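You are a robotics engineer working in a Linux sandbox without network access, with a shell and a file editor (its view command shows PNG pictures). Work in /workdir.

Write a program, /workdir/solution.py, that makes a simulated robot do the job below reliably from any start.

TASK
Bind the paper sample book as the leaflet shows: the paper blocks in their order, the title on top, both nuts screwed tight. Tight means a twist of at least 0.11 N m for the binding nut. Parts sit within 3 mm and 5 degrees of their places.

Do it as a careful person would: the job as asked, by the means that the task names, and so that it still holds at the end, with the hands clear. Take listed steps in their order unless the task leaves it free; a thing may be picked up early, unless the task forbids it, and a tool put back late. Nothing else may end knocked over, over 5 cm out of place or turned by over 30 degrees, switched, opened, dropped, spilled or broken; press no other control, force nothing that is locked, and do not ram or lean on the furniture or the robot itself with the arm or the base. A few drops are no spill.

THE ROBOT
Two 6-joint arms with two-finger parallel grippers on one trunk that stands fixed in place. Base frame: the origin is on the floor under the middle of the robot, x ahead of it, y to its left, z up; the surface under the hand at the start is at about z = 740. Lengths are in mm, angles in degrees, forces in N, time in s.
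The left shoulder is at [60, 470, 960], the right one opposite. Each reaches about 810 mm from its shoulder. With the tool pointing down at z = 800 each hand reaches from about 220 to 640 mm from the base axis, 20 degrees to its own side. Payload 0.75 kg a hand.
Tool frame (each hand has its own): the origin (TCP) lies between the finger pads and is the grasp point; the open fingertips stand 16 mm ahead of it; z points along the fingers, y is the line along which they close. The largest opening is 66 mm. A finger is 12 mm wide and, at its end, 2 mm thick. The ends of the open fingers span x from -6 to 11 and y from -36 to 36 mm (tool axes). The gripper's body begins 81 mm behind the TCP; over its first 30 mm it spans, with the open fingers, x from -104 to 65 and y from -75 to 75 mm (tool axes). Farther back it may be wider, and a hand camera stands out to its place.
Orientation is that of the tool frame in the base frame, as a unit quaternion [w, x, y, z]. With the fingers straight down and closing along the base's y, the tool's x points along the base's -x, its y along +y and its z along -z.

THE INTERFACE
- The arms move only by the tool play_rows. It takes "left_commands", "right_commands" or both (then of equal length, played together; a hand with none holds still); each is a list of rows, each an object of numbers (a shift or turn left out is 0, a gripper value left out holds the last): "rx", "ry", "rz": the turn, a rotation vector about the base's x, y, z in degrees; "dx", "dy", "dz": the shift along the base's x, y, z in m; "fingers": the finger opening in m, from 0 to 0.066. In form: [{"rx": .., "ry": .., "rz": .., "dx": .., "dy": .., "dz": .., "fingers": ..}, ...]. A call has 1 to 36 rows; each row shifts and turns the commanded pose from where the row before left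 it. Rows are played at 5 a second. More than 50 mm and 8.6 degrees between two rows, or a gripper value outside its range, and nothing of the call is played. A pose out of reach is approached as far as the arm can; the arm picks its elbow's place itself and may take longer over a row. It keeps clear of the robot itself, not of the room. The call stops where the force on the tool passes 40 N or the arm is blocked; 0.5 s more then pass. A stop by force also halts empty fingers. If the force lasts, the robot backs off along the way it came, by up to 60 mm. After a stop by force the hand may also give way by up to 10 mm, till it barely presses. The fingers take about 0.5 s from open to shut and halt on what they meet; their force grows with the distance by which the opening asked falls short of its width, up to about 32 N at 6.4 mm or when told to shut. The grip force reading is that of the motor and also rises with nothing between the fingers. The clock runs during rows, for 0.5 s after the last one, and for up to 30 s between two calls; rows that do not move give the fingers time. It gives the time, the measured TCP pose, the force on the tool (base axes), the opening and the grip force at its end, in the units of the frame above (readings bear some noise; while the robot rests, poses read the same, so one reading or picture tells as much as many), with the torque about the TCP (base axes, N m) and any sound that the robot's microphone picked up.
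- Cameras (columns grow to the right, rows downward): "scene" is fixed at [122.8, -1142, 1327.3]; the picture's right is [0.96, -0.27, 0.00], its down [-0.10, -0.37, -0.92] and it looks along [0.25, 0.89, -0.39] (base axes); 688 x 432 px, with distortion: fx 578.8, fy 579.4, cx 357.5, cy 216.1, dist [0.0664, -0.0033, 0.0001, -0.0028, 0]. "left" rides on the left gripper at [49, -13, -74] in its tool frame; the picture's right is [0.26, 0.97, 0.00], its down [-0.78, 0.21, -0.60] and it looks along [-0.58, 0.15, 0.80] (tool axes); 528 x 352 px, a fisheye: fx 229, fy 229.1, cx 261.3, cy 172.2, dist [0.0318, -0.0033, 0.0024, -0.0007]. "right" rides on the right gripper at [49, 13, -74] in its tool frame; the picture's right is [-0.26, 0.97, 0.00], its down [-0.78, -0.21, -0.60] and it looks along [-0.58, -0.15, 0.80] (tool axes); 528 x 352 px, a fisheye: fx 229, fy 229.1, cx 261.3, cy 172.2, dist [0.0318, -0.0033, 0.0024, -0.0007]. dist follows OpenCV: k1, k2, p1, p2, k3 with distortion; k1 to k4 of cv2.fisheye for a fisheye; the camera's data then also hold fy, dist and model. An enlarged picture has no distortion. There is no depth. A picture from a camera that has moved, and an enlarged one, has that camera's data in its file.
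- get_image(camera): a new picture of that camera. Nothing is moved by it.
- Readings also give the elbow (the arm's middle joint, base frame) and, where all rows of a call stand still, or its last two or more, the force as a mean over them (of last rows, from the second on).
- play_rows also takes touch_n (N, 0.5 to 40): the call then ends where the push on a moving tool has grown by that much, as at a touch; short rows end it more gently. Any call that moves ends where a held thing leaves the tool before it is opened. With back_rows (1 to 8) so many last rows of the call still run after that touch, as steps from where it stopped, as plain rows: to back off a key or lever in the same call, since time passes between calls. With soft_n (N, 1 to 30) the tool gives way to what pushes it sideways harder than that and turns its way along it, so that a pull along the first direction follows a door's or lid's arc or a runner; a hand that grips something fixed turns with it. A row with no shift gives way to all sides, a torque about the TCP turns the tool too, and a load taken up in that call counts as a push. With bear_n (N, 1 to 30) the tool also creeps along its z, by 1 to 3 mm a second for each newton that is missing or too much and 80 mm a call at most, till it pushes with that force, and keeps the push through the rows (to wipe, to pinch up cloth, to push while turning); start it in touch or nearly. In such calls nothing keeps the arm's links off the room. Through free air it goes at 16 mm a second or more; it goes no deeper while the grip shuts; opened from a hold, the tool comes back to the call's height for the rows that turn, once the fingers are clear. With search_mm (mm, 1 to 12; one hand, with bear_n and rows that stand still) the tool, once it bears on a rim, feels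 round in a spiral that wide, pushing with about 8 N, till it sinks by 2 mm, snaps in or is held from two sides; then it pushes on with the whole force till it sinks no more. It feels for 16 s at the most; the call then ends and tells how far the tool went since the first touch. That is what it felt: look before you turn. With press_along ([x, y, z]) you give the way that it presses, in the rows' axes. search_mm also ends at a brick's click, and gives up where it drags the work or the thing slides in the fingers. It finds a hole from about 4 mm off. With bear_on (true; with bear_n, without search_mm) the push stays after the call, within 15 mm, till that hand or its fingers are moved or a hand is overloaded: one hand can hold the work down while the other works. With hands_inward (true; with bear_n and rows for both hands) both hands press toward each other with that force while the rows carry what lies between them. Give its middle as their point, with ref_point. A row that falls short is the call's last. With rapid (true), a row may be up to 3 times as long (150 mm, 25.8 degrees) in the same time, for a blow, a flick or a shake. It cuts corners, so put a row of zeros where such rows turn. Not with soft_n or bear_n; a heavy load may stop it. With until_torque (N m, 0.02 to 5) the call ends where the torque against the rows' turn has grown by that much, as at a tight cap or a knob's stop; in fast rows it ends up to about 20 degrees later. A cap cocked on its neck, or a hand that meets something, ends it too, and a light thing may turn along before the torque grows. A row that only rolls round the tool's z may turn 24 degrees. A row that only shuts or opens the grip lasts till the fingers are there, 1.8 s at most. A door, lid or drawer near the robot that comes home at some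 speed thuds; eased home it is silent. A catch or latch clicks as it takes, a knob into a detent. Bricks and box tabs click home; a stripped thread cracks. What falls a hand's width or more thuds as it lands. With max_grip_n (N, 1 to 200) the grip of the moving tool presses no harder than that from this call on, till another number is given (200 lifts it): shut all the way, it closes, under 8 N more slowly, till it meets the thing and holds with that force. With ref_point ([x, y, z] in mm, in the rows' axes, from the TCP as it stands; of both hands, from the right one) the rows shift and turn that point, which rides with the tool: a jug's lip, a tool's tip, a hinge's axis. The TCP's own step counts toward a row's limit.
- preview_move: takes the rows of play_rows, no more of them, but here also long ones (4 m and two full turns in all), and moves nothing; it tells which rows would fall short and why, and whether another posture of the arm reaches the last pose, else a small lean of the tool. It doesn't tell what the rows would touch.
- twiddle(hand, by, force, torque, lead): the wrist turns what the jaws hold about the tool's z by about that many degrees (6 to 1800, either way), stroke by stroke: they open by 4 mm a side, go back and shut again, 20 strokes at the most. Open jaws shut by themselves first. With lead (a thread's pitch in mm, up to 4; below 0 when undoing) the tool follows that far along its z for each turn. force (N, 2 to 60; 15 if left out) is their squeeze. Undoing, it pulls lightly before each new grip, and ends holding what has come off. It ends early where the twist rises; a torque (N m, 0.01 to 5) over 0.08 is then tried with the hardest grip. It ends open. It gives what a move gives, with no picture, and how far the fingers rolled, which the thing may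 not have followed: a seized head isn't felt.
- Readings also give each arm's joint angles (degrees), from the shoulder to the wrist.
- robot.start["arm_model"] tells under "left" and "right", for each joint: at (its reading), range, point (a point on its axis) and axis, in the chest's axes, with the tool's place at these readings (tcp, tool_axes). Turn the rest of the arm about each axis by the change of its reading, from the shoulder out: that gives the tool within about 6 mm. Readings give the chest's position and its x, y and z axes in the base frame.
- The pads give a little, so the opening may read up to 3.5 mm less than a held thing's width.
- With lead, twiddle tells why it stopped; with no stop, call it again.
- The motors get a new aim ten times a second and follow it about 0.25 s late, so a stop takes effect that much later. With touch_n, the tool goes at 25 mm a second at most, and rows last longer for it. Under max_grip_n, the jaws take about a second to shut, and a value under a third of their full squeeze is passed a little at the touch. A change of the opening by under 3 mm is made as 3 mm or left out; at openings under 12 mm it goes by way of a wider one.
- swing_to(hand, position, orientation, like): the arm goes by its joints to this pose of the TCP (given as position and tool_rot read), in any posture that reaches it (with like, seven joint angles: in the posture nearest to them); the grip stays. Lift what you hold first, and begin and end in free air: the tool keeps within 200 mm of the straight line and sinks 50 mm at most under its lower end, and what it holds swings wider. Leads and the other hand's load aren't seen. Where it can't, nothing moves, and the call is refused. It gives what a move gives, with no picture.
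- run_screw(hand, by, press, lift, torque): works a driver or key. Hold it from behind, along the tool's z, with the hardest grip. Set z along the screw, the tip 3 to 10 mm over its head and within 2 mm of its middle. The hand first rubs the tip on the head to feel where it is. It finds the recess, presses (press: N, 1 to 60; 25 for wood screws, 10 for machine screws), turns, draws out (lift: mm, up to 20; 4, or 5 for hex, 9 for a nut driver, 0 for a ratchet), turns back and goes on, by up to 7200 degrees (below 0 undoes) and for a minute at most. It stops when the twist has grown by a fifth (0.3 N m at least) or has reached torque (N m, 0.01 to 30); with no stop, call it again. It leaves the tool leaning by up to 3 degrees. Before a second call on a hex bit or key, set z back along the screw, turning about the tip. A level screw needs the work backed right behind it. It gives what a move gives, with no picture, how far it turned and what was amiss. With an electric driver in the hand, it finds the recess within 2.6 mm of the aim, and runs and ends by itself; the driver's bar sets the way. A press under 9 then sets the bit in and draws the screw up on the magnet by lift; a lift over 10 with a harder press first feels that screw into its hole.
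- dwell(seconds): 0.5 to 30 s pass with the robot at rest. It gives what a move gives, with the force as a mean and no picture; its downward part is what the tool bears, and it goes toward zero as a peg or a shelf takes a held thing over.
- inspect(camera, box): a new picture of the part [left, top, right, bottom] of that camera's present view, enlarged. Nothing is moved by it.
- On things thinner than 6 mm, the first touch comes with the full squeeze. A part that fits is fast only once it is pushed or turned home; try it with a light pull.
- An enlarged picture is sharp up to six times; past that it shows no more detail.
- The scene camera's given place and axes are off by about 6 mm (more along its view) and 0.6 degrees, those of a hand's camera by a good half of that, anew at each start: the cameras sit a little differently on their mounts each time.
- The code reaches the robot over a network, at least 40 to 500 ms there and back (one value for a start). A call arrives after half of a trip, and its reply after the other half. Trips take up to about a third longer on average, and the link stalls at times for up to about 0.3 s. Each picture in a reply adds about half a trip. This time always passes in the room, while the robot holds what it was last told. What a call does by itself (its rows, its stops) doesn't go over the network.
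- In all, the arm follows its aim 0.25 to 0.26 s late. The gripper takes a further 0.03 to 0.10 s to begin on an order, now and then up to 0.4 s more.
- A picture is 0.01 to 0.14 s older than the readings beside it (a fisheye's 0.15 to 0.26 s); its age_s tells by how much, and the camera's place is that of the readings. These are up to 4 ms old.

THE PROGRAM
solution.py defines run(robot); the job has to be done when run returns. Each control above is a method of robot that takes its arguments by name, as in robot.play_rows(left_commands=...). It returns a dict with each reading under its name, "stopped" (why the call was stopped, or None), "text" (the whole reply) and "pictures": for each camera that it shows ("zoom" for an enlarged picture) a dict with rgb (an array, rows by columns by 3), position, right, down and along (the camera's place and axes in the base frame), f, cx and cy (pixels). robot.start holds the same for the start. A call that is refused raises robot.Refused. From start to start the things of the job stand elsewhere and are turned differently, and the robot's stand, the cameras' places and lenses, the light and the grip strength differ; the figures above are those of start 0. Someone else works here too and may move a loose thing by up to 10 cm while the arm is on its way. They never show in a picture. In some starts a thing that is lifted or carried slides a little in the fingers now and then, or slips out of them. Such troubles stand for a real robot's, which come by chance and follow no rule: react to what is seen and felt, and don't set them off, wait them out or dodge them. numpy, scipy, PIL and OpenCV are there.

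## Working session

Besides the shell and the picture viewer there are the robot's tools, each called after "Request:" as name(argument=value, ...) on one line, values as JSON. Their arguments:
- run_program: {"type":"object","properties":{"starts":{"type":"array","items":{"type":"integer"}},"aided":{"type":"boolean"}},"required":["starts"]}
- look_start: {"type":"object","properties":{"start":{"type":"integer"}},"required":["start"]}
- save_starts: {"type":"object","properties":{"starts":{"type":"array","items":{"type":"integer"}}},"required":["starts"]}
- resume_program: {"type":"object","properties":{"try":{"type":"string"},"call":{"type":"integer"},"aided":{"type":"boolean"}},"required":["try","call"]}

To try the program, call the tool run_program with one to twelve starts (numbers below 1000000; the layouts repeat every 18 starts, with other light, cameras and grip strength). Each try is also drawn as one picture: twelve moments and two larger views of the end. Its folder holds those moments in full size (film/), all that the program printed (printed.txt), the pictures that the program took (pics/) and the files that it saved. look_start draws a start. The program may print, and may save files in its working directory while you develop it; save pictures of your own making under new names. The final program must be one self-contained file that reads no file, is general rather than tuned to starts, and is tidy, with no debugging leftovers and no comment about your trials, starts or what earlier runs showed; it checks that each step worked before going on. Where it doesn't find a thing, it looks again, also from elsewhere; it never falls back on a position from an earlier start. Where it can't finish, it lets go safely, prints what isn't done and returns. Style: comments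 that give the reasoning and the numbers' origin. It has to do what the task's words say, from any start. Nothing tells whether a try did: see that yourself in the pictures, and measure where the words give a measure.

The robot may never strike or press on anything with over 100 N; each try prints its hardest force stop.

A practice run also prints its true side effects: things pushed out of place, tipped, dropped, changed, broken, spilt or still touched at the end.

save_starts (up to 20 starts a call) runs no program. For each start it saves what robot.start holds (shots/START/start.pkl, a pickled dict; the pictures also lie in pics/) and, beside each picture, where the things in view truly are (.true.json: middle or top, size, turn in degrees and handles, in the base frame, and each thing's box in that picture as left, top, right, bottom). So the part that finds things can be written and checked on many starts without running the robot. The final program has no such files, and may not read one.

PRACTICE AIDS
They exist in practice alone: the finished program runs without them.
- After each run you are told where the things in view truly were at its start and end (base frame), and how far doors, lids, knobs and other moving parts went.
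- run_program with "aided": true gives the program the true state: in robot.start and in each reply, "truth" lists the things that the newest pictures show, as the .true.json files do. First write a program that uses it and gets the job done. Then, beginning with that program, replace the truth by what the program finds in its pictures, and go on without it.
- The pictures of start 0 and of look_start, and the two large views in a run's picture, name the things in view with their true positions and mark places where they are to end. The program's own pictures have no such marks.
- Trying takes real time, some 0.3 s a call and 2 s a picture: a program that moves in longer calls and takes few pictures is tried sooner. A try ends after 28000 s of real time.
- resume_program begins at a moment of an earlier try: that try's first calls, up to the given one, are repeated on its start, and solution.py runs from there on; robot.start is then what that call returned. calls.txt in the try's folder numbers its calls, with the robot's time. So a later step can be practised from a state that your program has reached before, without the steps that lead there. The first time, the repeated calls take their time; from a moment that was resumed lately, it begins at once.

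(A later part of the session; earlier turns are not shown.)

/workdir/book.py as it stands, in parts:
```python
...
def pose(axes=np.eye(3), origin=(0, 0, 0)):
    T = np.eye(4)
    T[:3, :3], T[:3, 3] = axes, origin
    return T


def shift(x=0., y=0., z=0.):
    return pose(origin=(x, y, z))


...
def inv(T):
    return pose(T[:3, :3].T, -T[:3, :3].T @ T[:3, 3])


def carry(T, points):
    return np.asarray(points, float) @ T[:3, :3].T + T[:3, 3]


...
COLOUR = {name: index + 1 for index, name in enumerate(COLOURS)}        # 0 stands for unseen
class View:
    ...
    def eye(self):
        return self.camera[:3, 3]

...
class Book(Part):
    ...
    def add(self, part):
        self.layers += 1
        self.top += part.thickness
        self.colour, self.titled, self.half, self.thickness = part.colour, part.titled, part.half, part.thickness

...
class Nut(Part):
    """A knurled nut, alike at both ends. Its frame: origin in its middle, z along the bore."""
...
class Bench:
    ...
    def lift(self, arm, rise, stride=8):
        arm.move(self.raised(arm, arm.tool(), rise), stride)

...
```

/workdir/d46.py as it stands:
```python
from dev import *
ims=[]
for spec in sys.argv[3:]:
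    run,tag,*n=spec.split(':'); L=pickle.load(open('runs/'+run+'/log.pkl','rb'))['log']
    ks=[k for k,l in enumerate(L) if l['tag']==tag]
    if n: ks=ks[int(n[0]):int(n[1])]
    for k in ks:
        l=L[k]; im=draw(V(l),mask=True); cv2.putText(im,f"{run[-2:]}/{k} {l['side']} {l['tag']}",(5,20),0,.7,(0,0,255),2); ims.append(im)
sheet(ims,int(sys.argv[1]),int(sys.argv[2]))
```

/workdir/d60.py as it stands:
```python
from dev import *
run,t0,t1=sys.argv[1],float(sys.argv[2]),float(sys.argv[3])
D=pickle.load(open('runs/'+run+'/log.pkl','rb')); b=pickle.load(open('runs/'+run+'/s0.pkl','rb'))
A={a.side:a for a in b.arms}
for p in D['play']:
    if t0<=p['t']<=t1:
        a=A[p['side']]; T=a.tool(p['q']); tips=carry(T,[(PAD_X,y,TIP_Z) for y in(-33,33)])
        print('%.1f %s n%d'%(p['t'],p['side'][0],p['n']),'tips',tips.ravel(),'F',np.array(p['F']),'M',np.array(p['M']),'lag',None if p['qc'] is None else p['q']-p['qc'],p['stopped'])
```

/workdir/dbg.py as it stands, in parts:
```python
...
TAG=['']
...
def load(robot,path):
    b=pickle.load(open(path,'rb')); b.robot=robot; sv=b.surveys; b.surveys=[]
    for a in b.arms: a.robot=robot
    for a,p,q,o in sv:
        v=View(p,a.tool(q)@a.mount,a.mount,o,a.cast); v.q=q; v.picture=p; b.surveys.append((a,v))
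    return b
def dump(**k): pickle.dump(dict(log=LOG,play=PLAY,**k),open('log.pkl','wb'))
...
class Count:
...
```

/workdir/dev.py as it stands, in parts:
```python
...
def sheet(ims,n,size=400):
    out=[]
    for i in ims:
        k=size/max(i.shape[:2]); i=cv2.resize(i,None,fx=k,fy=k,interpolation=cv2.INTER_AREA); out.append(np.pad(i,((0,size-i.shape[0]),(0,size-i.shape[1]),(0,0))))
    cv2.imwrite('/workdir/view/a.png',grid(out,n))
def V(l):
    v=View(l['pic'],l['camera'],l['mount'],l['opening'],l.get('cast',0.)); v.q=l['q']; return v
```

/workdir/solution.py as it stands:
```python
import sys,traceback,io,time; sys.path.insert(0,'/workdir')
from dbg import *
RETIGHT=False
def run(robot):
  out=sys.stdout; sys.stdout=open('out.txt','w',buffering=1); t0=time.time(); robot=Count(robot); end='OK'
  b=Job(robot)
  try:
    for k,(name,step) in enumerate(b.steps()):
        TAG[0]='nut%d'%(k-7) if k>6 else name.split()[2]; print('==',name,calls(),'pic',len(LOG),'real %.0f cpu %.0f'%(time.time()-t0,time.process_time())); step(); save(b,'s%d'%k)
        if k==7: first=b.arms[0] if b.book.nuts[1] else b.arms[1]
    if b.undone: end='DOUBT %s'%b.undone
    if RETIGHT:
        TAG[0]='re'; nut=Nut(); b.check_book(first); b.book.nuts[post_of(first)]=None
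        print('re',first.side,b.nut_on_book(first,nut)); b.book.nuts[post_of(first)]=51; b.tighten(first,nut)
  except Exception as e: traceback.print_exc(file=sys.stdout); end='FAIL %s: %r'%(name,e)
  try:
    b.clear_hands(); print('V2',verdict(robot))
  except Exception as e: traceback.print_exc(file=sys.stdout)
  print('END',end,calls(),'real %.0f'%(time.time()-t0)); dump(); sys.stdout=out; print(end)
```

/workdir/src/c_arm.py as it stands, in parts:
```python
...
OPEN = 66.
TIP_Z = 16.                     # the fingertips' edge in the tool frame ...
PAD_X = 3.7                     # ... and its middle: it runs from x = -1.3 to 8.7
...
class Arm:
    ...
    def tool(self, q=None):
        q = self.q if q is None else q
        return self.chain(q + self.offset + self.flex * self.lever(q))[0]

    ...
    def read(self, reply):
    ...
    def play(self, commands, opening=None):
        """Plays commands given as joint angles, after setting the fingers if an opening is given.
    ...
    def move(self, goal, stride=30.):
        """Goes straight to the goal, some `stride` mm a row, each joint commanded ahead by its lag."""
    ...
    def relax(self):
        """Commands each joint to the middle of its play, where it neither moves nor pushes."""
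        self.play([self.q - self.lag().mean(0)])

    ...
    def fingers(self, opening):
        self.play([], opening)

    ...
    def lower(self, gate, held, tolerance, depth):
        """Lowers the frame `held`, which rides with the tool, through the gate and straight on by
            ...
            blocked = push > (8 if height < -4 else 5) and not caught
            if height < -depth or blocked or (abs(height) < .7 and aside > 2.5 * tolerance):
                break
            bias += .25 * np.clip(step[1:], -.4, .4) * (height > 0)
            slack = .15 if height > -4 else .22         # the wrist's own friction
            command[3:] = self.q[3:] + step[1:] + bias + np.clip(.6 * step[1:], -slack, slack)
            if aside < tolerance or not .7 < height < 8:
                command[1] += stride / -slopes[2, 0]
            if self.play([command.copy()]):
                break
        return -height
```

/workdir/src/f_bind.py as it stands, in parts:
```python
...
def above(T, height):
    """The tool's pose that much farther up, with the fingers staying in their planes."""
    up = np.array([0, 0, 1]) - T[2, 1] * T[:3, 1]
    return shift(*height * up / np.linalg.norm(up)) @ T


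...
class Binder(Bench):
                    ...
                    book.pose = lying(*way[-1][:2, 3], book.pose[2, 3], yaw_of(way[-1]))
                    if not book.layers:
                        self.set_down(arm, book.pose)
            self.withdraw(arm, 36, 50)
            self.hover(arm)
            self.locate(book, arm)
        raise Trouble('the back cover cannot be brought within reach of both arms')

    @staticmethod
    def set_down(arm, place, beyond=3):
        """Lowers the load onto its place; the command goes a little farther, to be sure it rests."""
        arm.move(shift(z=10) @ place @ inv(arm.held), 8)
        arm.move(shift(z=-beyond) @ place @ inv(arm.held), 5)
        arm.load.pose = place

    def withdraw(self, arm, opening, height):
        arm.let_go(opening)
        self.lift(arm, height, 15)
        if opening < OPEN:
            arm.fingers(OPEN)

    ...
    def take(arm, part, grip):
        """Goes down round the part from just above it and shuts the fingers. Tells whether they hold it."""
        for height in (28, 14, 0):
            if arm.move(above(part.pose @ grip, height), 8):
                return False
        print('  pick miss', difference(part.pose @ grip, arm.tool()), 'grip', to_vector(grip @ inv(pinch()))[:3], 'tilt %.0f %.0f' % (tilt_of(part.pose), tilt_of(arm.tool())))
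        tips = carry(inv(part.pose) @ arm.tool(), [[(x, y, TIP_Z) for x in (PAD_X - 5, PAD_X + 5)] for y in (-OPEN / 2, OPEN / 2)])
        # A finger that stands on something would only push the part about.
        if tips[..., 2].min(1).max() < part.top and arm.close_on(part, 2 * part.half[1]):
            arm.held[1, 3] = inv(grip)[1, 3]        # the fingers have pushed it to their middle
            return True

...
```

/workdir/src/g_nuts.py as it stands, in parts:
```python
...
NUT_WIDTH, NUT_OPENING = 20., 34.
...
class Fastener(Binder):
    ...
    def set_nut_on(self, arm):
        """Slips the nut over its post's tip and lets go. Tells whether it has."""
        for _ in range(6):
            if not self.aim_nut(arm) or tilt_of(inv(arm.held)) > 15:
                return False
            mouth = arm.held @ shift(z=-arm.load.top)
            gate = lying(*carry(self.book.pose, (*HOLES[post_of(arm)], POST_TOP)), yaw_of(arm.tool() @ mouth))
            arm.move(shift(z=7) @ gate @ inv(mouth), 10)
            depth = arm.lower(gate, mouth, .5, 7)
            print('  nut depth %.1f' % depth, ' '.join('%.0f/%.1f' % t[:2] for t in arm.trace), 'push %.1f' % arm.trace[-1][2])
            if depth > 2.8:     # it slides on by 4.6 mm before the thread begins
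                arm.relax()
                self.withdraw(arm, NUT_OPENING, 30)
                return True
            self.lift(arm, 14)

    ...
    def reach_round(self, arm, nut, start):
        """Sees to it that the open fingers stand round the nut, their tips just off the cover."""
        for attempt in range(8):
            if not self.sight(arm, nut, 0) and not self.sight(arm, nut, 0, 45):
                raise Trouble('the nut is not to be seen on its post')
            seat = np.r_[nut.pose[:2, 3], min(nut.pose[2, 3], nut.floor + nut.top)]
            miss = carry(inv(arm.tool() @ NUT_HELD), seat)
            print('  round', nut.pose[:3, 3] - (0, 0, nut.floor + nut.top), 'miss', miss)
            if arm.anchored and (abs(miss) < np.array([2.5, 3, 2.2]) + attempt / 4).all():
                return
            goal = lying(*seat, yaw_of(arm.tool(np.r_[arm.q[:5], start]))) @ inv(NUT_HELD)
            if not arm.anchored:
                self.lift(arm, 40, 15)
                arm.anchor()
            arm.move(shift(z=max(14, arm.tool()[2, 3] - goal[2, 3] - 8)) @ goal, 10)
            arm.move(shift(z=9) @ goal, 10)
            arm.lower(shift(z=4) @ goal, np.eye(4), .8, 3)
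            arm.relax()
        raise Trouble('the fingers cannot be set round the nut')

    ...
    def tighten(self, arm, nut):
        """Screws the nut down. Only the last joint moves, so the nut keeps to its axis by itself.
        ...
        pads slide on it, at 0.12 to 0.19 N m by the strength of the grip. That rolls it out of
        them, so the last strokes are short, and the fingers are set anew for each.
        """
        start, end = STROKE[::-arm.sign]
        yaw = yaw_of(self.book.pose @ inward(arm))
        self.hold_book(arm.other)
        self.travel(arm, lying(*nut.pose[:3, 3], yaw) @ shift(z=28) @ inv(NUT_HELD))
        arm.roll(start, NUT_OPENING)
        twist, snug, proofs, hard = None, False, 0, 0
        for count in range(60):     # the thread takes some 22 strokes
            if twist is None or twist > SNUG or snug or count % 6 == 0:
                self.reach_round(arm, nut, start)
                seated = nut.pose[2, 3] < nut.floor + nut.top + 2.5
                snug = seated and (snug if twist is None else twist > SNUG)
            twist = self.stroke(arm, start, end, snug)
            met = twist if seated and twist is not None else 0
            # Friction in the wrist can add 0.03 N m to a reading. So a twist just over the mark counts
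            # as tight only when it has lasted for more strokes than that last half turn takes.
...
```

```bash
cd /workdir && cp -r src src_ctx8 && python - <<'E'
import re
def sub(f,a,b):
    s=open('src/'+f).read(); assert s.count(a)==1,(f,a,s.count(a)); open('src/'+f,'w').write(s.replace(a,b))
sub('c_arm.py','''            if self.play([command.copy()]):
                break
        return -height''','''            if self.play([command.copy()]):
                break
        self.relax()        # or the hand would jerk down when the fingers open
        return -height''')
sub('f_bind.py','''        for height in (28, 14, 0):
            if arm.move(above(part.pose @ grip, height), 8):
                return False
''','''        T, depth = part.pose @ grip, part.top - carry(grip, (PAD_X, 0, TIP_Z))[2]
        roll = abs(T[2, 1])
        if any(arm.move(above(T, height), 8) for height in (28, depth + 9)):
            return False
        if roll < .14:      # the fingers have 3 mm to spare, and one that lands on a cover's edge flips it over
            depth += 1 + roll * OPEN / 2
            arm.lower(above(T, depth), np.eye(4), 1, depth - 1)
            print('  pick lower', ' '.join('%.0f/%.1f' % t[:2] for t in arm.trace), 'push %.1f' % arm.trace[-1][2])
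        else:
            arm.move(T, 8)
''')
sub('g_nuts.py','''                arm.relax()
                self.withdraw(arm, NUT_OPENING, 30)''','''                self.withdraw(arm, NUT_OPENING, 30)''')
sub('g_nuts.py','''            arm.lower(shift(z=4) @ goal, np.eye(4), .8, 3)
            arm.relax()
''','''            arm.lower(shift(z=4) @ goal, np.eye(4), .8, 3)
''')
sub('g_nuts.py','''    @staticmethod
    def stroke(''','''    def catch_thread(self, arm, nut, start):
        """The thread begins 5 mm over the cover. A nut that has met it askew may have slipped past,
        and would spin there for ever; raised to that height again, it takes."""
        for rise in (7, 7, 8, 9):
            self.reach_round(arm, nut, start)
            if nut.pose[2, 3] > nut.floor + nut.top + 1.5:
                return
            arm.fingers(0)
            z = arm.tool()[2, 3]
            self.lift(arm, rise, 3)
            print('  raised %.1f' % (arm.tool()[2, 3] - z))
            arm.relax()
            arm.fingers(NUT_OPENING)

    @staticmethod
    def stroke(''')
sub('g_nuts.py','''        twist, snug, proofs, hard = None, False, 0, 0
        for count in range(60):     # the thread takes some 22 strokes''','''        self.catch_thread(arm, nut, start)
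        twist, seated, snug, proofs, hard = 0, False, False, 0, 0
        for count in range(1, 60):      # the thread takes some 22 strokes''')
E
python build.py && cat > drv_catch.py <<'E'
import sys,traceback,time; sys.path.insert(0,'/workdir')
from dbg import *
def run(robot):
  out=sys.stdout; sys.stdout=open('out.txt','w',buffering=1); robot=Count(robot); end='OK'
  R='/workdir/runs/050_start55/'
  b=load(robot,R+'s7.pkl'); P=[p for p in pickle.load(open(R+'log.pkl','rb'))['play'] if p['t']<=1012.5]
  for a in b.arms:
      a.read(robot.start); p=[p for p in P if p['side']==a.side and p['qc'] is not None][-1]; a.command=p['qc']; a.anchored=True
      print(a.side,a.q-p['q'])
  arm=b.arms[0]; b.busy=arm.other; b.book.nuts=[True,True]
  nut=Nut(); nut.on_book=True; nut.floor=786.; nut.pose=shift(400.85,40.17,791)
  b.hold_book=lambda a:None; tr=b.travel
  def once(*a,**k): b.travel=tr
  b.travel=once
  try: TAG[0]='re'; b.tighten(arm,nut); end=str(b.undone)
  except Exception as e: traceback.print_exc(file=sys.stdout); end='FAIL %r'%e
  dump(); sys.stdout=out; print(end)
E
cp drv_catch.py solution.py
```

```text
(no output)
```

Request:
resume_program(try="050_start55", call=634)

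```text
start 55: the program ran to its end; ended at 1408 s after 257 calls; force stops 0; side effects: none; picture: runs/051_start55/film.png
truly, at the start (base frame, mm): back cover middle [487.0, 40.0, 768.0], turned -125.0 degrees; blue paper block middle [482.0, -239.0, 760.0], turned -90.0 degrees; green paper block middle [400.0, 361.0, 760.0], turned -92.0 degrees; yellow paper block middle [590.0, 355.0, 760.0], turned -95.0 degrees; pink paper block middle [387.0, -240.0, 760.0], turned -90.0 degrees; white paper block middle [495.0, 358.0, 760.0], turned -92.0 degrees; front cover middle [577.0, -238.0, 757.0], turned -92.0 degrees; binding nut middle [463.0, 214.0, 750.0], turned 179.0 degrees; binding nut middle [594.0, -119.0, 753.0], turned 71.0 degrees; cover board middle [472.0, -229.0, 748.0], turned -89.0 degrees
truly, at the end (base frame, mm): back cover middle [378.0, -4.0, 768.0], turned -90.0 degrees; blue paper block middle [378.0, -3.0, 747.0], turned -90.0 degrees; green paper block middle [378.0, -3.0, 755.0], turned -90.0 degrees; yellow paper block middle [378.0, -3.0, 763.0], turned -90.0 degrees; pink paper block middle [378.0, -3.0, 771.0], turned -90.0 degrees; white paper block middle [378.0, -4.0, 779.0], turned -90.0 degrees; front cover middle [379.0, -4.0, 784.0], turned -90.0 degrees; binding nut middle [396.0, 37.0, 791.0], turned -92.0 degrees; binding nut middle [396.0, -44.0, 791.0], turned 140.0 degrees; paper board middle [486.0, 348.0, 748.0], turned -92.0 degrees; cover board middle [472.0, -229.0, 748.0], turned -89.0 degrees
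['tightening the left nut to 0.11 N m']
```

```bash
cd /workdir; cat runs/051_start55/out.txt | cut -c1-250 | head -60; OMP_NUM_THREADS=1 timeout 200 python d46.py 4 420 051_start55:re:0:12
```

```text
left [ 0.    0.01 -0.03  0.   -0.02  0.  ]
right [ 0.02  0.24 -0.42 -0.19 -0.02  0.49]
  round [401.15  39.73   2.78] miss [ 0.4   0.44 -3.32]
  round [402.07  39.12   2.27] miss [ 0.17  0.12 -1.01]
 0.020/1, 0.030/1, 0.010/1, 0.020/1, 0.020/1,  round [400.57  39.98   2.51] miss [-0.8   0.14 -1.71]
 -0.020/1, 0.020/1, -0.010/1, 0.000/1, 0.010/1, -0.010/1,  round [401.01  39.28   2.9 ] miss [-1.18  0.68 -2.92]
  round [401.88  38.82   2.35] miss [ 0.8   0.25 -1.07]
 0.010/1, 0.028/5, 0.016/5, 0.020/1, 0.010/1, -0.020/1,  round [400.73  40.13   2.77] miss [-1.89  0.04 -3.5 ]
  round [401.14  39.84   2.57] miss [ 0.22  0.69 -1.36]
 0.030/1, -0.030/1, 0.010/1, -0.020/1, 0.020/1, -0.020/1,  round [400.68  40.78   3.22] miss [-1.06  0.84 -3.09]
  round [401.22  40.24   2.4 ] miss [ 0.42  0.54 -1.16]
 0.030/1, -0.030/1, 0.030/1, -0.020/1, 0.030/1, -0.010/1,  round [400.71  41.1    2.98] miss [-1.13 -0.45 -3.51]
  round [400.8   41.22   2.67] miss [-1.04 -0.4  -1.35]
 0.010/1, 0.010/1, 0.000/1, 0.030/1, 0.010/1, 0.000/1,  round [400.77  39.71   2.78] miss [-0.63  0.53 -3.31]
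  round [402.04  38.9    2.72] miss [ 1.25  0.62 -1.16]
 0.000/1, -0.010/1, 0.000/1, -0.020/1, 0.020/1, -0.020/1,  round [400.64  40.58   2.57] miss [-0.72  0.05 -1.46]
 0.010/1, -0.030/1, -0.010/1, -0.010/1, 0.000/1, 0.030/1,  round [401.34  39.39   2.69] miss [ 0.47 -1.02 -1.68]
 0.000/1, 0.020/1, 0.010/1, -0.020/1, 0.000/1, -0.030/1,  round [401.3   39.92   3.08] miss [-0.28  0.12 -2.59]
  round [401.5   39.75   2.45] miss [ 0.01  0.27 -1.1 ]
 0.020/1, 0.010/1, 0.010/1, 0.020/1, 0.026/5, 0.010/1,
  proofs 0
```

View /workdir/view/a.png

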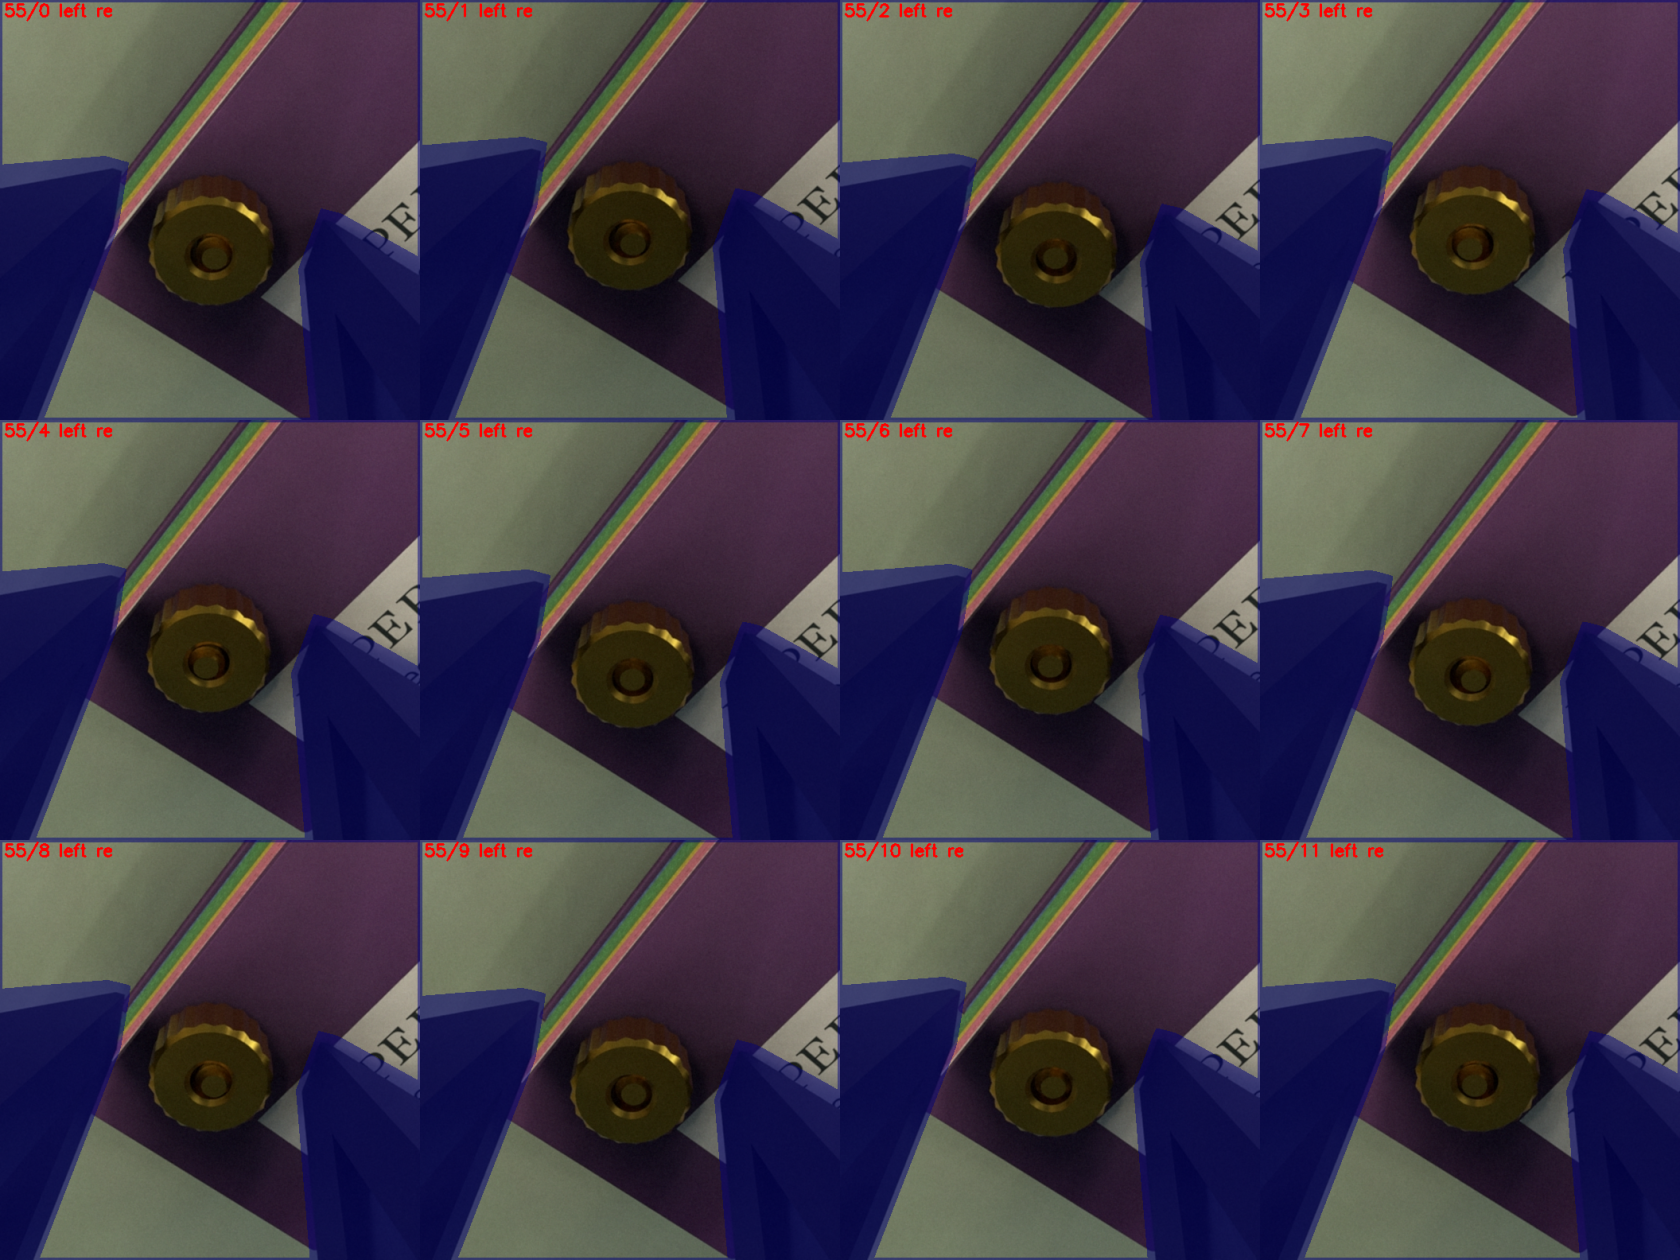

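```bash
cd /workdir && python - <<'E'
s=open('drv_catch.py').read()
s=s.replace('nut.floor=786.','nut.floor=789.2').replace('40.17,791)','40.17,793.5)')
s=s.replace("  try: TAG[0]='re'; b.tighten(arm,nut); end=str(b.undone)\n","""  try:
    TAG[0]='re'; start,stop=STROKE[::-arm.sign]; b.catch_thread(arm,nut,start)
    if nut.pose[2,3]>nut.floor+nut.top+1.5:
      for k in range(6): b.stroke(arm,start,stop,False)
      b.reach_round(arm,nut,start)
""")
open('drv_catch.py','w').write(s)
E
cp drv_catch.py solution.py
```

```text
(no output)
```

Request:
resume_program(try="050_start55", call=634)

```text
start 55: the program ran to its end; ended at 1056 s after 44 calls; force stops 0; side effects: book white is still touched; book cover is still touched; picture: runs/052_start55/film.png
truly, at the start (base frame, mm): back cover middle [487.0, 40.0, 768.0], turned -125.0 degrees; blue paper block middle [482.0, -239.0, 760.0], turned -90.0 degrees; green paper block middle [400.0, 361.0, 760.0], turned -92.0 degrees; yellow paper block middle [590.0, 355.0, 760.0], turned -95.0 degrees; pink paper block middle [387.0, -240.0, 760.0], turned -90.0 degrees; white paper block middle [495.0, 358.0, 760.0], turned -92.0 degrees; front cover middle [577.0, -238.0, 757.0], turned -92.0 degrees; binding nut middle [463.0, 214.0, 750.0], turned 179.0 degrees; binding nut middle [594.0, -119.0, 753.0], turned 71.0 degrees; cover board middle [472.0, -229.0, 748.0], turned -89.0 degrees
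truly, at the end (base frame, mm): back cover middle [377.0, -4.0, 768.0], turned -89.0 degrees; blue paper block middle [376.0, -3.0, 747.0], turned -90.0 degrees; green paper block middle [377.0, -3.0, 755.0], turned -90.0 degrees; yellow paper block middle [376.0, -3.0, 763.0], turned -90.0 degrees; pink paper block middle [377.0, -3.0, 771.0], turned -90.0 degrees; white paper block middle [377.0, -3.0, 779.0], turned -90.0 degrees; front cover middle [377.0, -3.0, 784.0], turned -89.0 degrees; binding nut middle [394.0, 36.0, 791.0], turned -157.0 degrees; binding nut middle [395.0, -44.0, 790.0], turned 140.0 degrees; cover board middle [472.0, -229.0, 748.0], turned -89.0 degrees; paper board middle [486.0, 348.0, 748.0], turned -92.0 degrees; sample book leaflet middle [808.0, 101.0, 873.0], turned -94.0 degrees
OK
```

```bash
cd /workdir; cat runs/052_start55/out.txt | cut -c1-250 | head -60
```

```text
left [ 0.01  0.   -0.    0.   -0.    0.01]
right [ 0.06  0.22 -0.42 -0.18 -0.01  0.51]
  round [401.07  39.48   0.1 ] miss [ 0.68  0.46 -0.13]
  raised 0.8
  round [399.5   40.06  -0.17] miss [ 0.55 -0.11 -1.14]
  raised 2.5
  round [398.64  40.63  -0.38] miss [ 1.85  0.3  -3.67]
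  round [399.1   40.21  -0.4 ] miss [1.08 1.03 1.34]
  raised 9.5
  round [399.39  41.22  -0.51] miss [ 0.94  1.26 -6.04]
  round [400.05  41.1   -0.17] miss [ 2.26  0.88 -0.4 ]
  raised 7.1
```

```bash
cd /workdir && cp runs/050_start55/s7.pkl runs/052_start55/s0.pkl && OMP_NUM_THREADS=1 timeout 100 python d60.py 052_start55 0 2000 | cut -c1-200;  OMP_NUM_THREADS=1 timeout 200 python d46.py 3 500 052_start55:re:0:12
```

```text
1014.2 l n0 tips [431.4   51.8  790.69 371.62  23.82 790.52] F [ 1.3 -1.2  0.5] M [0.06 0.07 0.  ] lag None None
1015.8 l n4 tips [430.36  52.44 791.19 370.65  24.31 791.53] F [ 2.4 -3.1 -1.9] M [-0.05 -0.08 -0.02] lag [ 0.09  2.02  0.81  0.1  -0.69  0.24] None
1016.8 l n1 tips [430.26  52.47 791.27 370.56  24.33 791.68] F [-0.8 -1.2 -0.5] M [-0.06 -0.05  0.  ] lag [ 0.16  1.03  0.31 -0.22 -0.19  0.29] None
1017.9 l n0 tips [430.21  52.53 791.24 370.52  24.37 791.67] F [ 0.2 -1.1  1. ] M [-0.03 -0.03  0.  ] lag None None
1019.4 l n0 tips [430.12  52.52 791.23 370.43  24.37 791.67] F [-0.1  0.   0.6] M [-0.06 -0.07 -0.03] lag None None
1021.0 l n4 tips [429.21  53.75 793.62 369.55  25.53 794.29] F [ 2.1 -2.3 -2.2] M [-0.09 -0.07  0.04] lag [ 0.14  2.27  0.6  -0.18 -0.42  0.28] None
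1021.9 l n1 tips [428.89  53.61 793.48 369.22  25.4  794.33] F [ 2.2 -2.7  0.2] M [ 0.1   0.05 -0.01] lag [ 0.13  1.18  0.33 -0.08 -0.17  0.18] None
1022.9 l n0 tips [428.43  54.11 793.31 368.78  25.89 794.25] F [-1.6  1.8 -0.3] M [-0.11 -0.07 -0.03] lag None None
1024.3 l n2 tips [427.9   53.26 800.7  368.29  24.92 800.97] F [ 3.  -3.7 -2.1] M [0.04 0.08 0.02] lag [-0.04  2.37  0.05  0.16  0.16 -0.04] None
1025.3 l n1 tips [429.14  52.48 798.68 369.48  24.25 798.48] F [ 2.  -0.6  0.7] M [0.09 0.1  0.02] lag [ 0.28  0.5   0.37 -0.04 -0.25  0.22] None
1026.3 l n1 tips [430.89  51.2  798.78 371.21  23.03 798.37] F [ 1.5 -1.9  0.3] M [ 0.07  0.03 -0.02] lag [ 0.09  0.86  0.38 -0.02 -0.16 -0.14] None
1027.3 l n1 tips [429.37  52.69 798.08 369.73  24.44 797.91] F [-2.8  2.2  0.3] M [-0.04 -0.08  0.  ] lag [ 0.08  0.63  0.43 -0.16  0.06 -0.05] None
1028.2 l n1 tips [429.61  50.78 797.86 369.95  22.55 797.85] F [ 1.2 -1.7 -0.1] M [ 0.07  0.07 -0.01] lag [ 0.09  0.7   0.33  0.12  0.1  -0.12] None
1029.2 l n1 tips [429.25  51.33 797.69 369.58  23.12 797.65] F [-2.4  0.7  0.1] M [-0.1  -0.03  0.  ] lag [ 0.12  0.72  0.33  0.3  -0.08 -0.25] None
1030.2 l n1 tips [430.51  52.75 797.92 371.06  24.08 797.41] F [ 0.6 -0.5 -0.5] M [0.08 0.07 0.02] lag [ 0.1   0.71  0.34 -0.02  0.04  0.21] None
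1031.2 l n1 tips [430.3   52.73 797.78 370.86  24.06 797.33] F [-0.2  0.3  0.6] M [ 0.07  0.06 -0.03] lag [ 0.1   0.71  0.36 -0.36  0.1   0.62] None
1032.2 l n1 tips [429.35  51.71 797.59 369.71  23.45 797.54] F [-1.2  0.7  1.4] M [ 0.05  0.   -0.02] lag [0.09 0.45 0.36 0.   0.17 0.19] None
1033.2 l n1 tips [429.39  52.03 795.98 369.73  23.82 795.9 ] F [-0.3  0.2  1.1] M [0.06 0.09 0.01] lag [ 0.09  0.39  0.3   0.21  0.2  -0.11] None
1034.2 l n1 tips [428.94  52.5  793.07 369.26  24.33 792.95] F [ 0.4 -0.8  1.6] M [ 0.06  0.08 -0.03] lag [ 0.1   0.16  0.84  0.15 -0.54 -0.18] None
1035.2 l n1 tips [429.    52.86 788.88 369.43  24.45 788.69] F [-2.2  2.1  2.2] M [0.09 0.12 0.  ] lag [0.12 0.41 0.69 0.09 0.21 0.06] None
1036.2 l n1 tips [428.51  52.81 788.75 368.96  24.35 788.75] F [ 2.3 -2.7  0.6] M [ 0.06  0.04 -0.01] lag [ 0.11  1.26  0.33 -0.01 -0.13  0.18] None
1037.6 l n0 tips [429.67  53.91 788.59 370.23  25.21 788.78] F [ 2.2 -2.9  0.8] M [0.04 0.02 0.  ] lag None None
1039.2 l n4 tips [430.14  53.22 798.13 370.7   24.54 798.27] F [ 3.7 -5.  -1.9] M [ 0.01  0.   -0.01] lag [ 0.13  2.12  0.51 -0.17 -0.28  0.2 ] None
1040.2 l n1 tips [429.24  53.07 797.38 369.81  24.37 797.72] F [ 2.3 -3.9 -0.9] M [0.06 0.03 0.01] lag [ 0.13  1.21  0.52  0.02 -0.28  0.17] None
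1041.4 l n0 tips [428.62  53.69 795.83 369.16  25.04 796.23] F [ 2.6 -2.8 -1.1] M [ 0.09  0.08 -0.02] lag None None
1042.8 l n2 tips [429.42  54.25 801.68 369.66  26.24 801.93] F [ 0.8 -0.4 -1.9] M [-0.12 -0.06  0.02] lag [ 0.01  2.4   0.64  0.23 -0.01  0.2 ] None
1043.8 l n1 tips [429.63  54.18 797.6  369.99  25.91 797.64] F [ 1.1 -0.7  1.2] M [ 0.07  0.02 -0.01] lag [ 0.01  0.23  0.54  0.09 -0.38 -0.06] None
1044.8 l n1 tips [430.2   51.96 797.46 370.55  23.72 797.62] F [0.7 0.2 0.2] M [ 0.06  0.05 -0.03] lag [0.09 0.85 0.39 0.05 0.11 0.2 ] None
1045.7 l n1 tips [430.71  51.37 797.36 370.99  23.28 797.4 ] F [-0.9  1.5  0.7] M [-0.09 -0.03  0.02] lag [ 0.11  0.62  0.37  0.2  -0.16  0.02] None
1046.7 l n1 tips [430.74  51.57 797.29 371.01  23.49 797.28] F [-1.2  1.2  0.7] M [-0.05 -0.02  0.02] lag [ 0.11  0.62  0.39  0.24 -0.32 -0.14] None
1047.8 l n1 tips [430.57  52.88 795.89 370.84  24.81 795.84] F [-1.5  2.4  0.2] M [-0.08 -0.05  0.05] lag [ 0.08  0.4   0.59  0.17 -0.34 -0.19] None
1048.8 l n1 tips [429.42  53.89 791.45 369.68  25.83 791.56] F [-2.5  3.8  0.9] M [-0.07  0.01  0.  ] lag [ 0.1   0.57  0.62 -0.04  0.04 -0.11] None
1049.7 l n1 tips [429.61  53.63 790.8  369.86  25.59 790.85] F [-3.1  4.   1.3] M [ 0.01 -0.01 -0.02] lag [ 0.11  0.55  0.51  0.02  0.43 -0.16] None
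1050.7 l n1 tips [429.13  54.71 790.64 369.47  26.5  790.82] F [-2.2  2.5 -0.2] M [-0.1  -0.05  0.02] lag [ 0.04  1.24  0.33 -0.08  0.15  0.26] None
1052.1 l n0 tips [429.23  54.64 790.92 369.61  26.33 791.07] F [ 1.3 -0.7  0. ] M [ 0.06  0.08 -0.03] lag None None
1053.7 l n4 tips [429.22  54.24 797.92 369.65  25.83 798.3 ] F [ 1.2 -0.6 -2.6] M [-0.03 -0.05 -0.02] lag [ 0.04  2.34  0.68  0.09 -0.34  0.12] None
1054.7 l n1 tips [429.2   54.2  798.04 369.63  25.8  798.53] F [ 1.8 -2.2  0.1] M [0.06 0.03 0.01] lag [ 0.04  1.24  0.38 -0.   -0.19  0.05] None
1055.8 l n0 tips [428.65  53.79 797.9  369.11  25.32 798.6 ] F [ 1.6 -3.5  0.1] M [ 0.03  0.05 -0.03] lag None None
```

View /workdir/view/a.png

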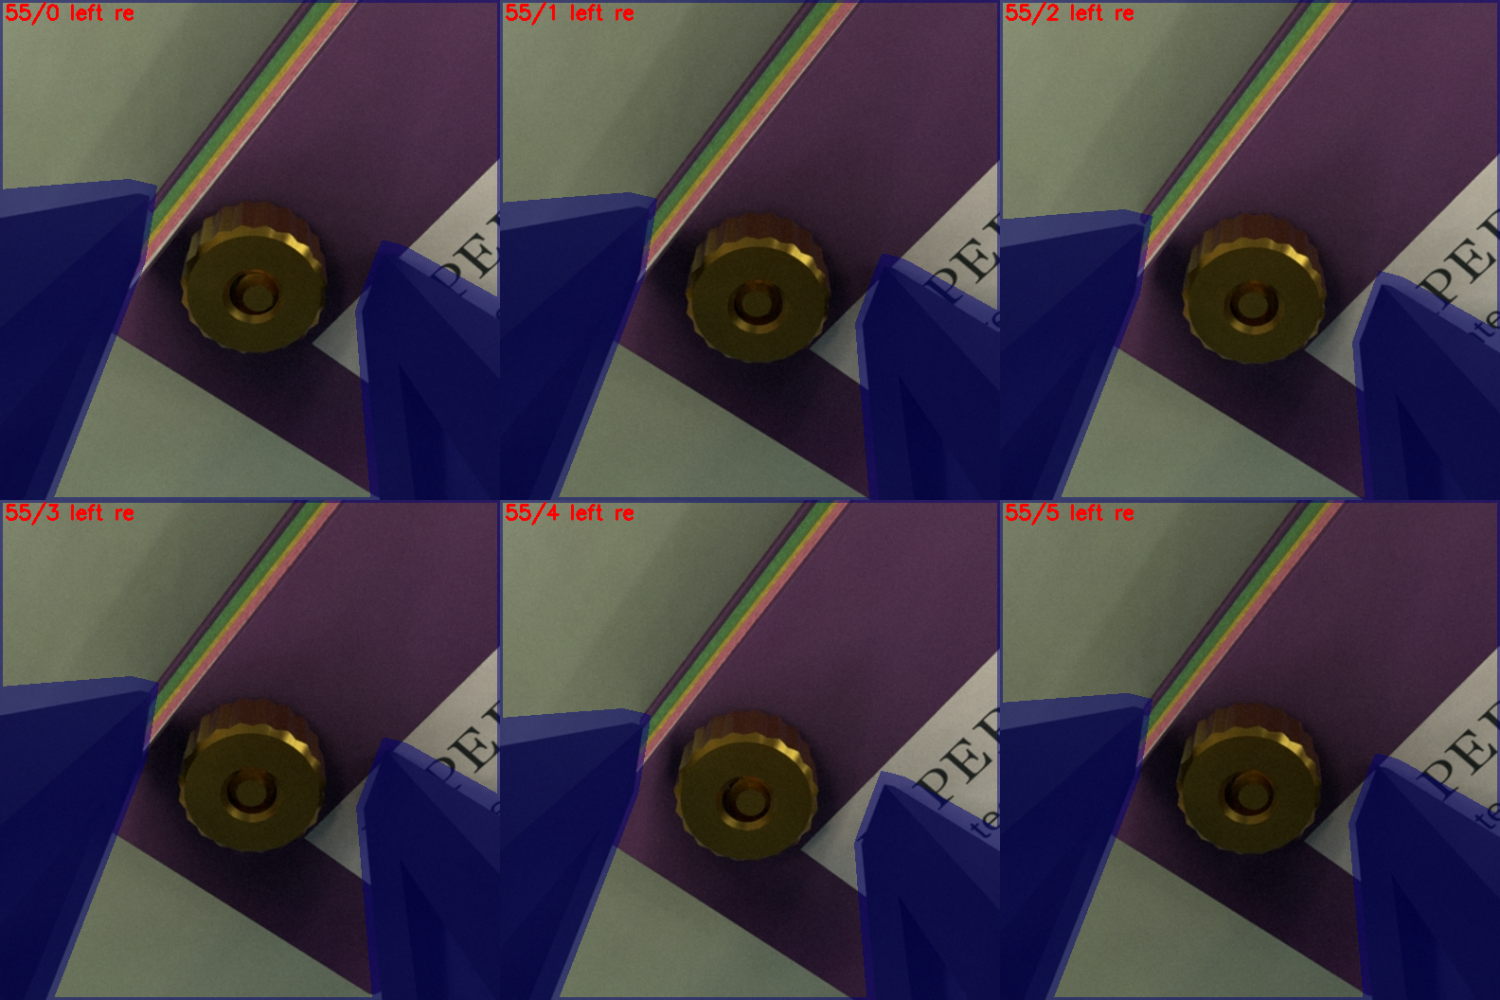

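```bash
cd /workdir && cat > d62.py <<'E'
from dev import *
import glob,os
for d in ['runs/042_start19','runs/050_start55']+sorted(glob.glob('runs/03[4-8]_start1')):
    if not os.path.exists(d+'/log.pkl'): print(d,'nolog'); continue
    D=pickle.load(open(d+'/log.pkl','rb'))
    for k,l in enumerate(D['log']):
        C=l['camera']; T=C@inv(l['mount'])
        if l['side']=='left' and 30<l['opening']<45 and np.linalg.norm(T[:2,3]-(463,214))<70: print(d,k,l['tag'],T[:3,3],'tool z',T[:3,2])
E
OMP_NUM_THREADS=1 timeout 300 python d62.py; grep -h -E "nut \[|lay tilt|nut depth|on book" runs/03[4-8]_start1/printed.txt runs/03[4-8]_start1/out.txt 2>/dev/null | cut -c1-120;  python - <<'E'
import json
for s in range(18):
  seen=set()
  for c in ('left','right','scene'):
    for t in json.load(open(f'/workdir/shots/{s}/pics/000_{c}.true.json'))['things']:
        if 'nut' in t['name'] and tuple(t['centre']) not in seen: seen.add(tuple(t['centre'])); print(s,t['centre'],t['yaw'],t.get('tilt'),{k:v for k,v in t.items() if k not in('name','centre','size','yaw','tilt','foot_top_z','box')},end=' | ')
  print()
E
```

```text
runs/042_start19 102 nut1 [465.87 190.25 792.47] tool z [ 0.01  0.5  -0.87]
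runs/050_start55 78 nut1 [466.91 190.11 795.84] tool z [ 0.02  0.5  -0.87]
runs/037_start1 24 nut1 [469.55 199.42 790.01] tool z [-0.    0.51 -0.86]
  nut [ 599.1  -112.58  752.34] [0. 0. 1.] moved [-0.48 -0.14 -0.29]
  lay tilt 0 lean 20
  nut [ 437.69 -233.69  752.45] [0. 0. 1.] moved [-1.32 -0.1   1.88]
  nut depth 5.4 7/3.2 7/1.4 7/1.2 7/1.2 7/1.1 7/1.0 7/0.9 7/0.8 7/0.8 7/1.4 6/0.6 6/1.0 7/0.2 7/0.1 5/0.2 4/0.2 1/0.1 -1
  on book [39.64 17.83 56.  ] 1.00
  nut [ 598.69 -112.7   752.74] [0. 0. 1.] moved [-0.98 -0.3   0.02]
  lay tilt 0 lean 20
  nut [ 438.2  -232.99  752.53] [0. 0. 1.] moved [-0.45 -0.07  0.6 ]
  nut depth 3.7 7/2.8 7/1.2 7/1.4 6/0.4 6/0.6 5/0.7 5/0.6 5/0.6 5/0.5 5/0.5 5/1.0 4/0.9 3/0.9 4/0.3 2/0.6 2/0.6 2/0.4 1/
  on book [39.56 18.81 56.85] 1.00
  nut [473.13 224.97 753.41] [-0.    1.    0.02] moved [ 0.8  -2.97  2.46]
  lay tilt 26 lean 35
  nut [457.66 369.74 752.36] [0. 0. 1.] moved [-0.3  -1.42  1.16]
  nut depth 4.8 6/2.3 6/0.8 6/1.1 6/0.6 4/0.5 4/0.5 3/0.1 0/0.7 -1/0.6 -4/0.6 -4/0.6 -5/0.5 -5/0.6 -5/0.4 -5/0.7 push 10
  on book [-39.85  18.72  56.19] 0.92
0 [466.0, 183.0, 753.0] 15.0 0 {} | 0 [505.0, -172.0, 753.0] 172.0 0 {} | 
1 [463.0, 214.0, 750.0] 179.0 90 {} | 1 [594.0, -119.0, 753.0] 71.0 0 {} | 
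2 [363.0, 219.0, 750.0] 0.0 41 {} | 2 [563.0, -153.0, 753.0] -33.0 0 {} | 
3 [528.0, 284.0, 753.0] 88.0 0 {} | 3 [344.0, -175.0, 753.0] -98.0 0 {} | 
4 [479.0, 193.0, 753.0] 4.0 0 {} | 4 [330.0, -154.0, 753.0] 28.0 0 {} | 
5 [469.0, 399.0, 753.0] -100.0 0 {} | 5 [442.0, -191.0, 753.0] -158.0 0 {} | 
6 [284.0, 279.0, 753.0] 177.0 0 {} | 6 [397.0, -115.0, 750.0] -171.0 40 {} | 
7 [416.0, 233.0, 753.0] 147.0 0 {} | 7 [419.0, -367.0, 753.0] -123.0 0 {} | 
8 [298.0, 319.0, 753.0] 136.0 0 {} | 8 [530.0, -80.0, 753.0] -46.0 0 {} | 
9 [293.0, 288.0, 749.0] 155.0 36 {} | 9 [329.0, -102.0, 753.0] 162.0 0 {} | 
10 [416.0, 177.0, 749.0] 106.0 36 {} | 10 [502.0, -162.0, 749.0] -54.0 38 {} | 
11 [638.0, 325.0, 753.0] -2.0 0 {} | 11 [544.0, -91.0, 753.0] 151.0 0 {} | 
12 [332.0, 406.0, 753.0] 110.0 0 {} | 12 [491.0, -196.0, 753.0] 131.0 0 {} | 
13 [535.0, 270.0, 745.0] -55.0 0 {} | 13 [302.0, -223.0, 753.0] 16.0 0 {} | 
14 [364.0, 267.0, 753.0] 15.0 0 {} | 14 [374.0, -316.0, 753.0] 171.0 0 {} | 
15 [467.0, 238.0, 753.0] -166.0 0 {} | 15 [632.0, -147.0, 753.0] -57.0 0 {} | 
16 [581.0, 470.0, 753.0] 82.0 0 {} | 16 [459.0, -151.0, 753.0] 139.0 0 {} | 
17 [338.0, 411.0, 750.0] -170.0 44 {} | 17 [565.0, -92.0, 753.0] 25.0 0 {} | 
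```

```bash
cd /workdir && cat > d63.py <<'E'
from dev import *
for d,k0 in (('runs/042_start19',102),('runs/050_start55',78)):
    D=pickle.load(open(d+'/log.pkl','rb')); b=pickle.load(open(d+'/s0.pkl','rb')); a=b.arms[0]
    t0=D['log'][k0]['t']; t1=D['log'][k0+1]['t']
    for p in D['play']:
        if t0<p['t']<t1 and p['side']=='left':
            T=a.tool(p['q']); print(d,p['t'],p['n'],T[:3,3],'z',T[:3,2],'x',T[:3,0])
E
OMP_NUM_THREADS=1 timeout 300 python d63.py
```

```text
runs/042_start19 1052.9 2 [467.77 196.22 782.98] z [ 0.01  0.5  -0.87] x [0.01 0.87 0.5 ]
runs/042_start19 1054.1 2 [468.83 202.34 773.54] z [ 0.01  0.5  -0.87] x [0.02 0.87 0.5 ]
runs/042_start19 1055.5 3 [467.94 206.79 761.93] z [ 0.01  0.5  -0.87] x [0.02 0.87 0.5 ]
runs/042_start19 1056.8 0 [467.87 207.44 760.94] z [ 0.01  0.5  -0.87] x [0.01 0.87 0.5 ]
runs/042_start19 1058.2 3 [465.88 208.98 772.14] z [ 0.    0.5  -0.86] x [0.02 0.86 0.5 ]
runs/042_start19 1060.3 3 [465.04 209.25 823.11] z [-0.01  0.5  -0.86] x [0.02 0.86 0.5 ]
runs/042_start19 1066.1 25 [455.02 367.92 824.29] z [ 0.29 -0.5  -0.82] x [-0.41  0.71 -0.58]
runs/042_start19 1067.7 4 [451.94 367.16 798.32] z [ 0.28 -0.5  -0.82] x [-0.41  0.71 -0.57]
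runs/042_start19 1069.3 4 [455.03 367.16 780.35] z [ 0.29 -0.5  -0.82] x [-0.4   0.71 -0.58]
runs/042_start19 1070.8 4 [452.95 367.15 768.87] z [ 0.29 -0.5  -0.82] x [-0.41  0.71 -0.57]
runs/042_start19 1072.0 0 [452.94 367.42 768.54] z [ 0.28 -0.5  -0.82] x [-0.41  0.71 -0.57]
runs/042_start19 1073.8 5 [451.26 368.12 797.79] z [ 0.28 -0.49 -0.82] x [-0.42  0.71 -0.57]
runs/042_start19 1075.0 0 [452.02 367.83 798.81] z [ 0.28 -0.5  -0.82] x [-0.41  0.71 -0.57]
runs/042_start19 1077.1 7 [453.48 369.83 847.64] z [ 0.28 -0.49 -0.82] x [-0.41  0.71 -0.57]
runs/050_start55 882.6 24 [468.55 233.42 784.44] z [-0.03 -0.5  -0.87] x [ 0.04  0.86 -0.5 ]
runs/050_start55 883.8 2 [467.25 227.93 776.93] z [-0.03 -0.5  -0.87] x [ 0.04  0.87 -0.5 ]
runs/050_start55 885.2 3 [467.38 221.66 765.22] z [-0.03 -0.5  -0.87] x [ 0.04  0.87 -0.5 ]
runs/050_start55 886.4 0 [467.47 220.64 765.27] z [-0.03 -0.5  -0.86] x [ 0.05  0.86 -0.5 ]
runs/050_start55 887.8 3 [467.16 222.1  777.16] z [-0.03 -0.5  -0.87] x [ 0.04  0.87 -0.5 ]
runs/050_start55 890.4 3 [467.44 222.38 821.15] z [-0.03 -0.5  -0.87] x [ 0.04  0.87 -0.5 ]
runs/050_start55 894.4 16 [443.09 358.69 824.55] z [ 0.43  0.25 -0.87] x [0.75 0.44 0.5 ]
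runs/050_start55 896.0 4 [442.02 359.14 794.92] z [ 0.44  0.24 -0.87] x [0.75 0.43 0.5 ]
runs/050_start55 897.6 4 [444.25 359.4  773.94] z [ 0.44  0.25 -0.87] x [0.75 0.43 0.5 ]
runs/050_start55 899.0 3 [444.18 359.27 766.36] z [ 0.44  0.25 -0.87] x [0.75 0.43 0.5 ]
runs/050_start55 900.1 0 [443.72 359.41 764.42] z [ 0.43  0.25 -0.87] x [0.75 0.43 0.5 ]
runs/050_start55 902.0 5 [443.68 358.48 793.43] z [ 0.43  0.25 -0.87] x [0.75 0.44 0.5 ]
runs/050_start55 903.1 0 [443.71 358.53 793.71] z [ 0.43  0.25 -0.87] x [0.75 0.43 0.5 ]
runs/050_start55 905.3 7 [444.38 358.1  849.54] z [ 0.43  0.25 -0.87] x [0.75 0.44 0.5 ]
```

```bash
cd /workdir && cat > d64.py <<'E'
from dev import *
L=pickle.load(open('runs/050_start55/log.pkl','rb'))['log']; M=pickle.load(open('runs/042_start19/log.pkl','rb'))['log']
print([(k,l['tag'],l['pic'].get('model')) for k,l in enumerate(L) if 54<=k<64])
def crop(l):
    im=l['pic']['rgb'][:,:,::-1]; v=V(l); m=(v.colours==COLOUR['yellow']).astype(np.uint8); n,lab,st,c=cv2.connectedComponentsWithStats(m); k=1+st[1:,4].argmax(); x,y=c[k].astype(int); r=int(max(st[k,2:4])*.8)
    im=np.pad(im,((r,r),(r,r),(0,0)))[y:y+2*r,x:x+2*r]; return cv2.resize(im,(420,420),interpolation=cv2.INTER_CUBIC)
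sheet([crop(l) for l in (L[80],L[81],L[82],L[78],M[104],M[105],M[106],M[102],L[58],L[59],L[60],L[76])],4,420)
E
OMP_NUM_THREADS=1 timeout 300 python d64.py; grep -l "nut has slipped" runs/*/out.txt; grep -c "nut has slipped" runs/04[23]*/out.txt runs/050*/out.txt | grep -v ":0"
```

```text
[(54, 'nut0', 'fisheye'), (55, 'nut0', None), (56, 'nut0', None), (57, 'nut0', 'fisheye'), (58, 'nut0', None), (59, 'nut0', None), (60, 'nut0', None), (61, 'nut0', None), (62, 'nut0', None), (63, 'nut0', None)]
runs/042_start35/out.txt
runs/043_start48/out.txt
runs/048_start21/out.txt
runs/050_start62/out.txt
runs/042_start35/out.txt:1
runs/043_start48/out.txt:1
runs/050_start62/out.txt:1
```

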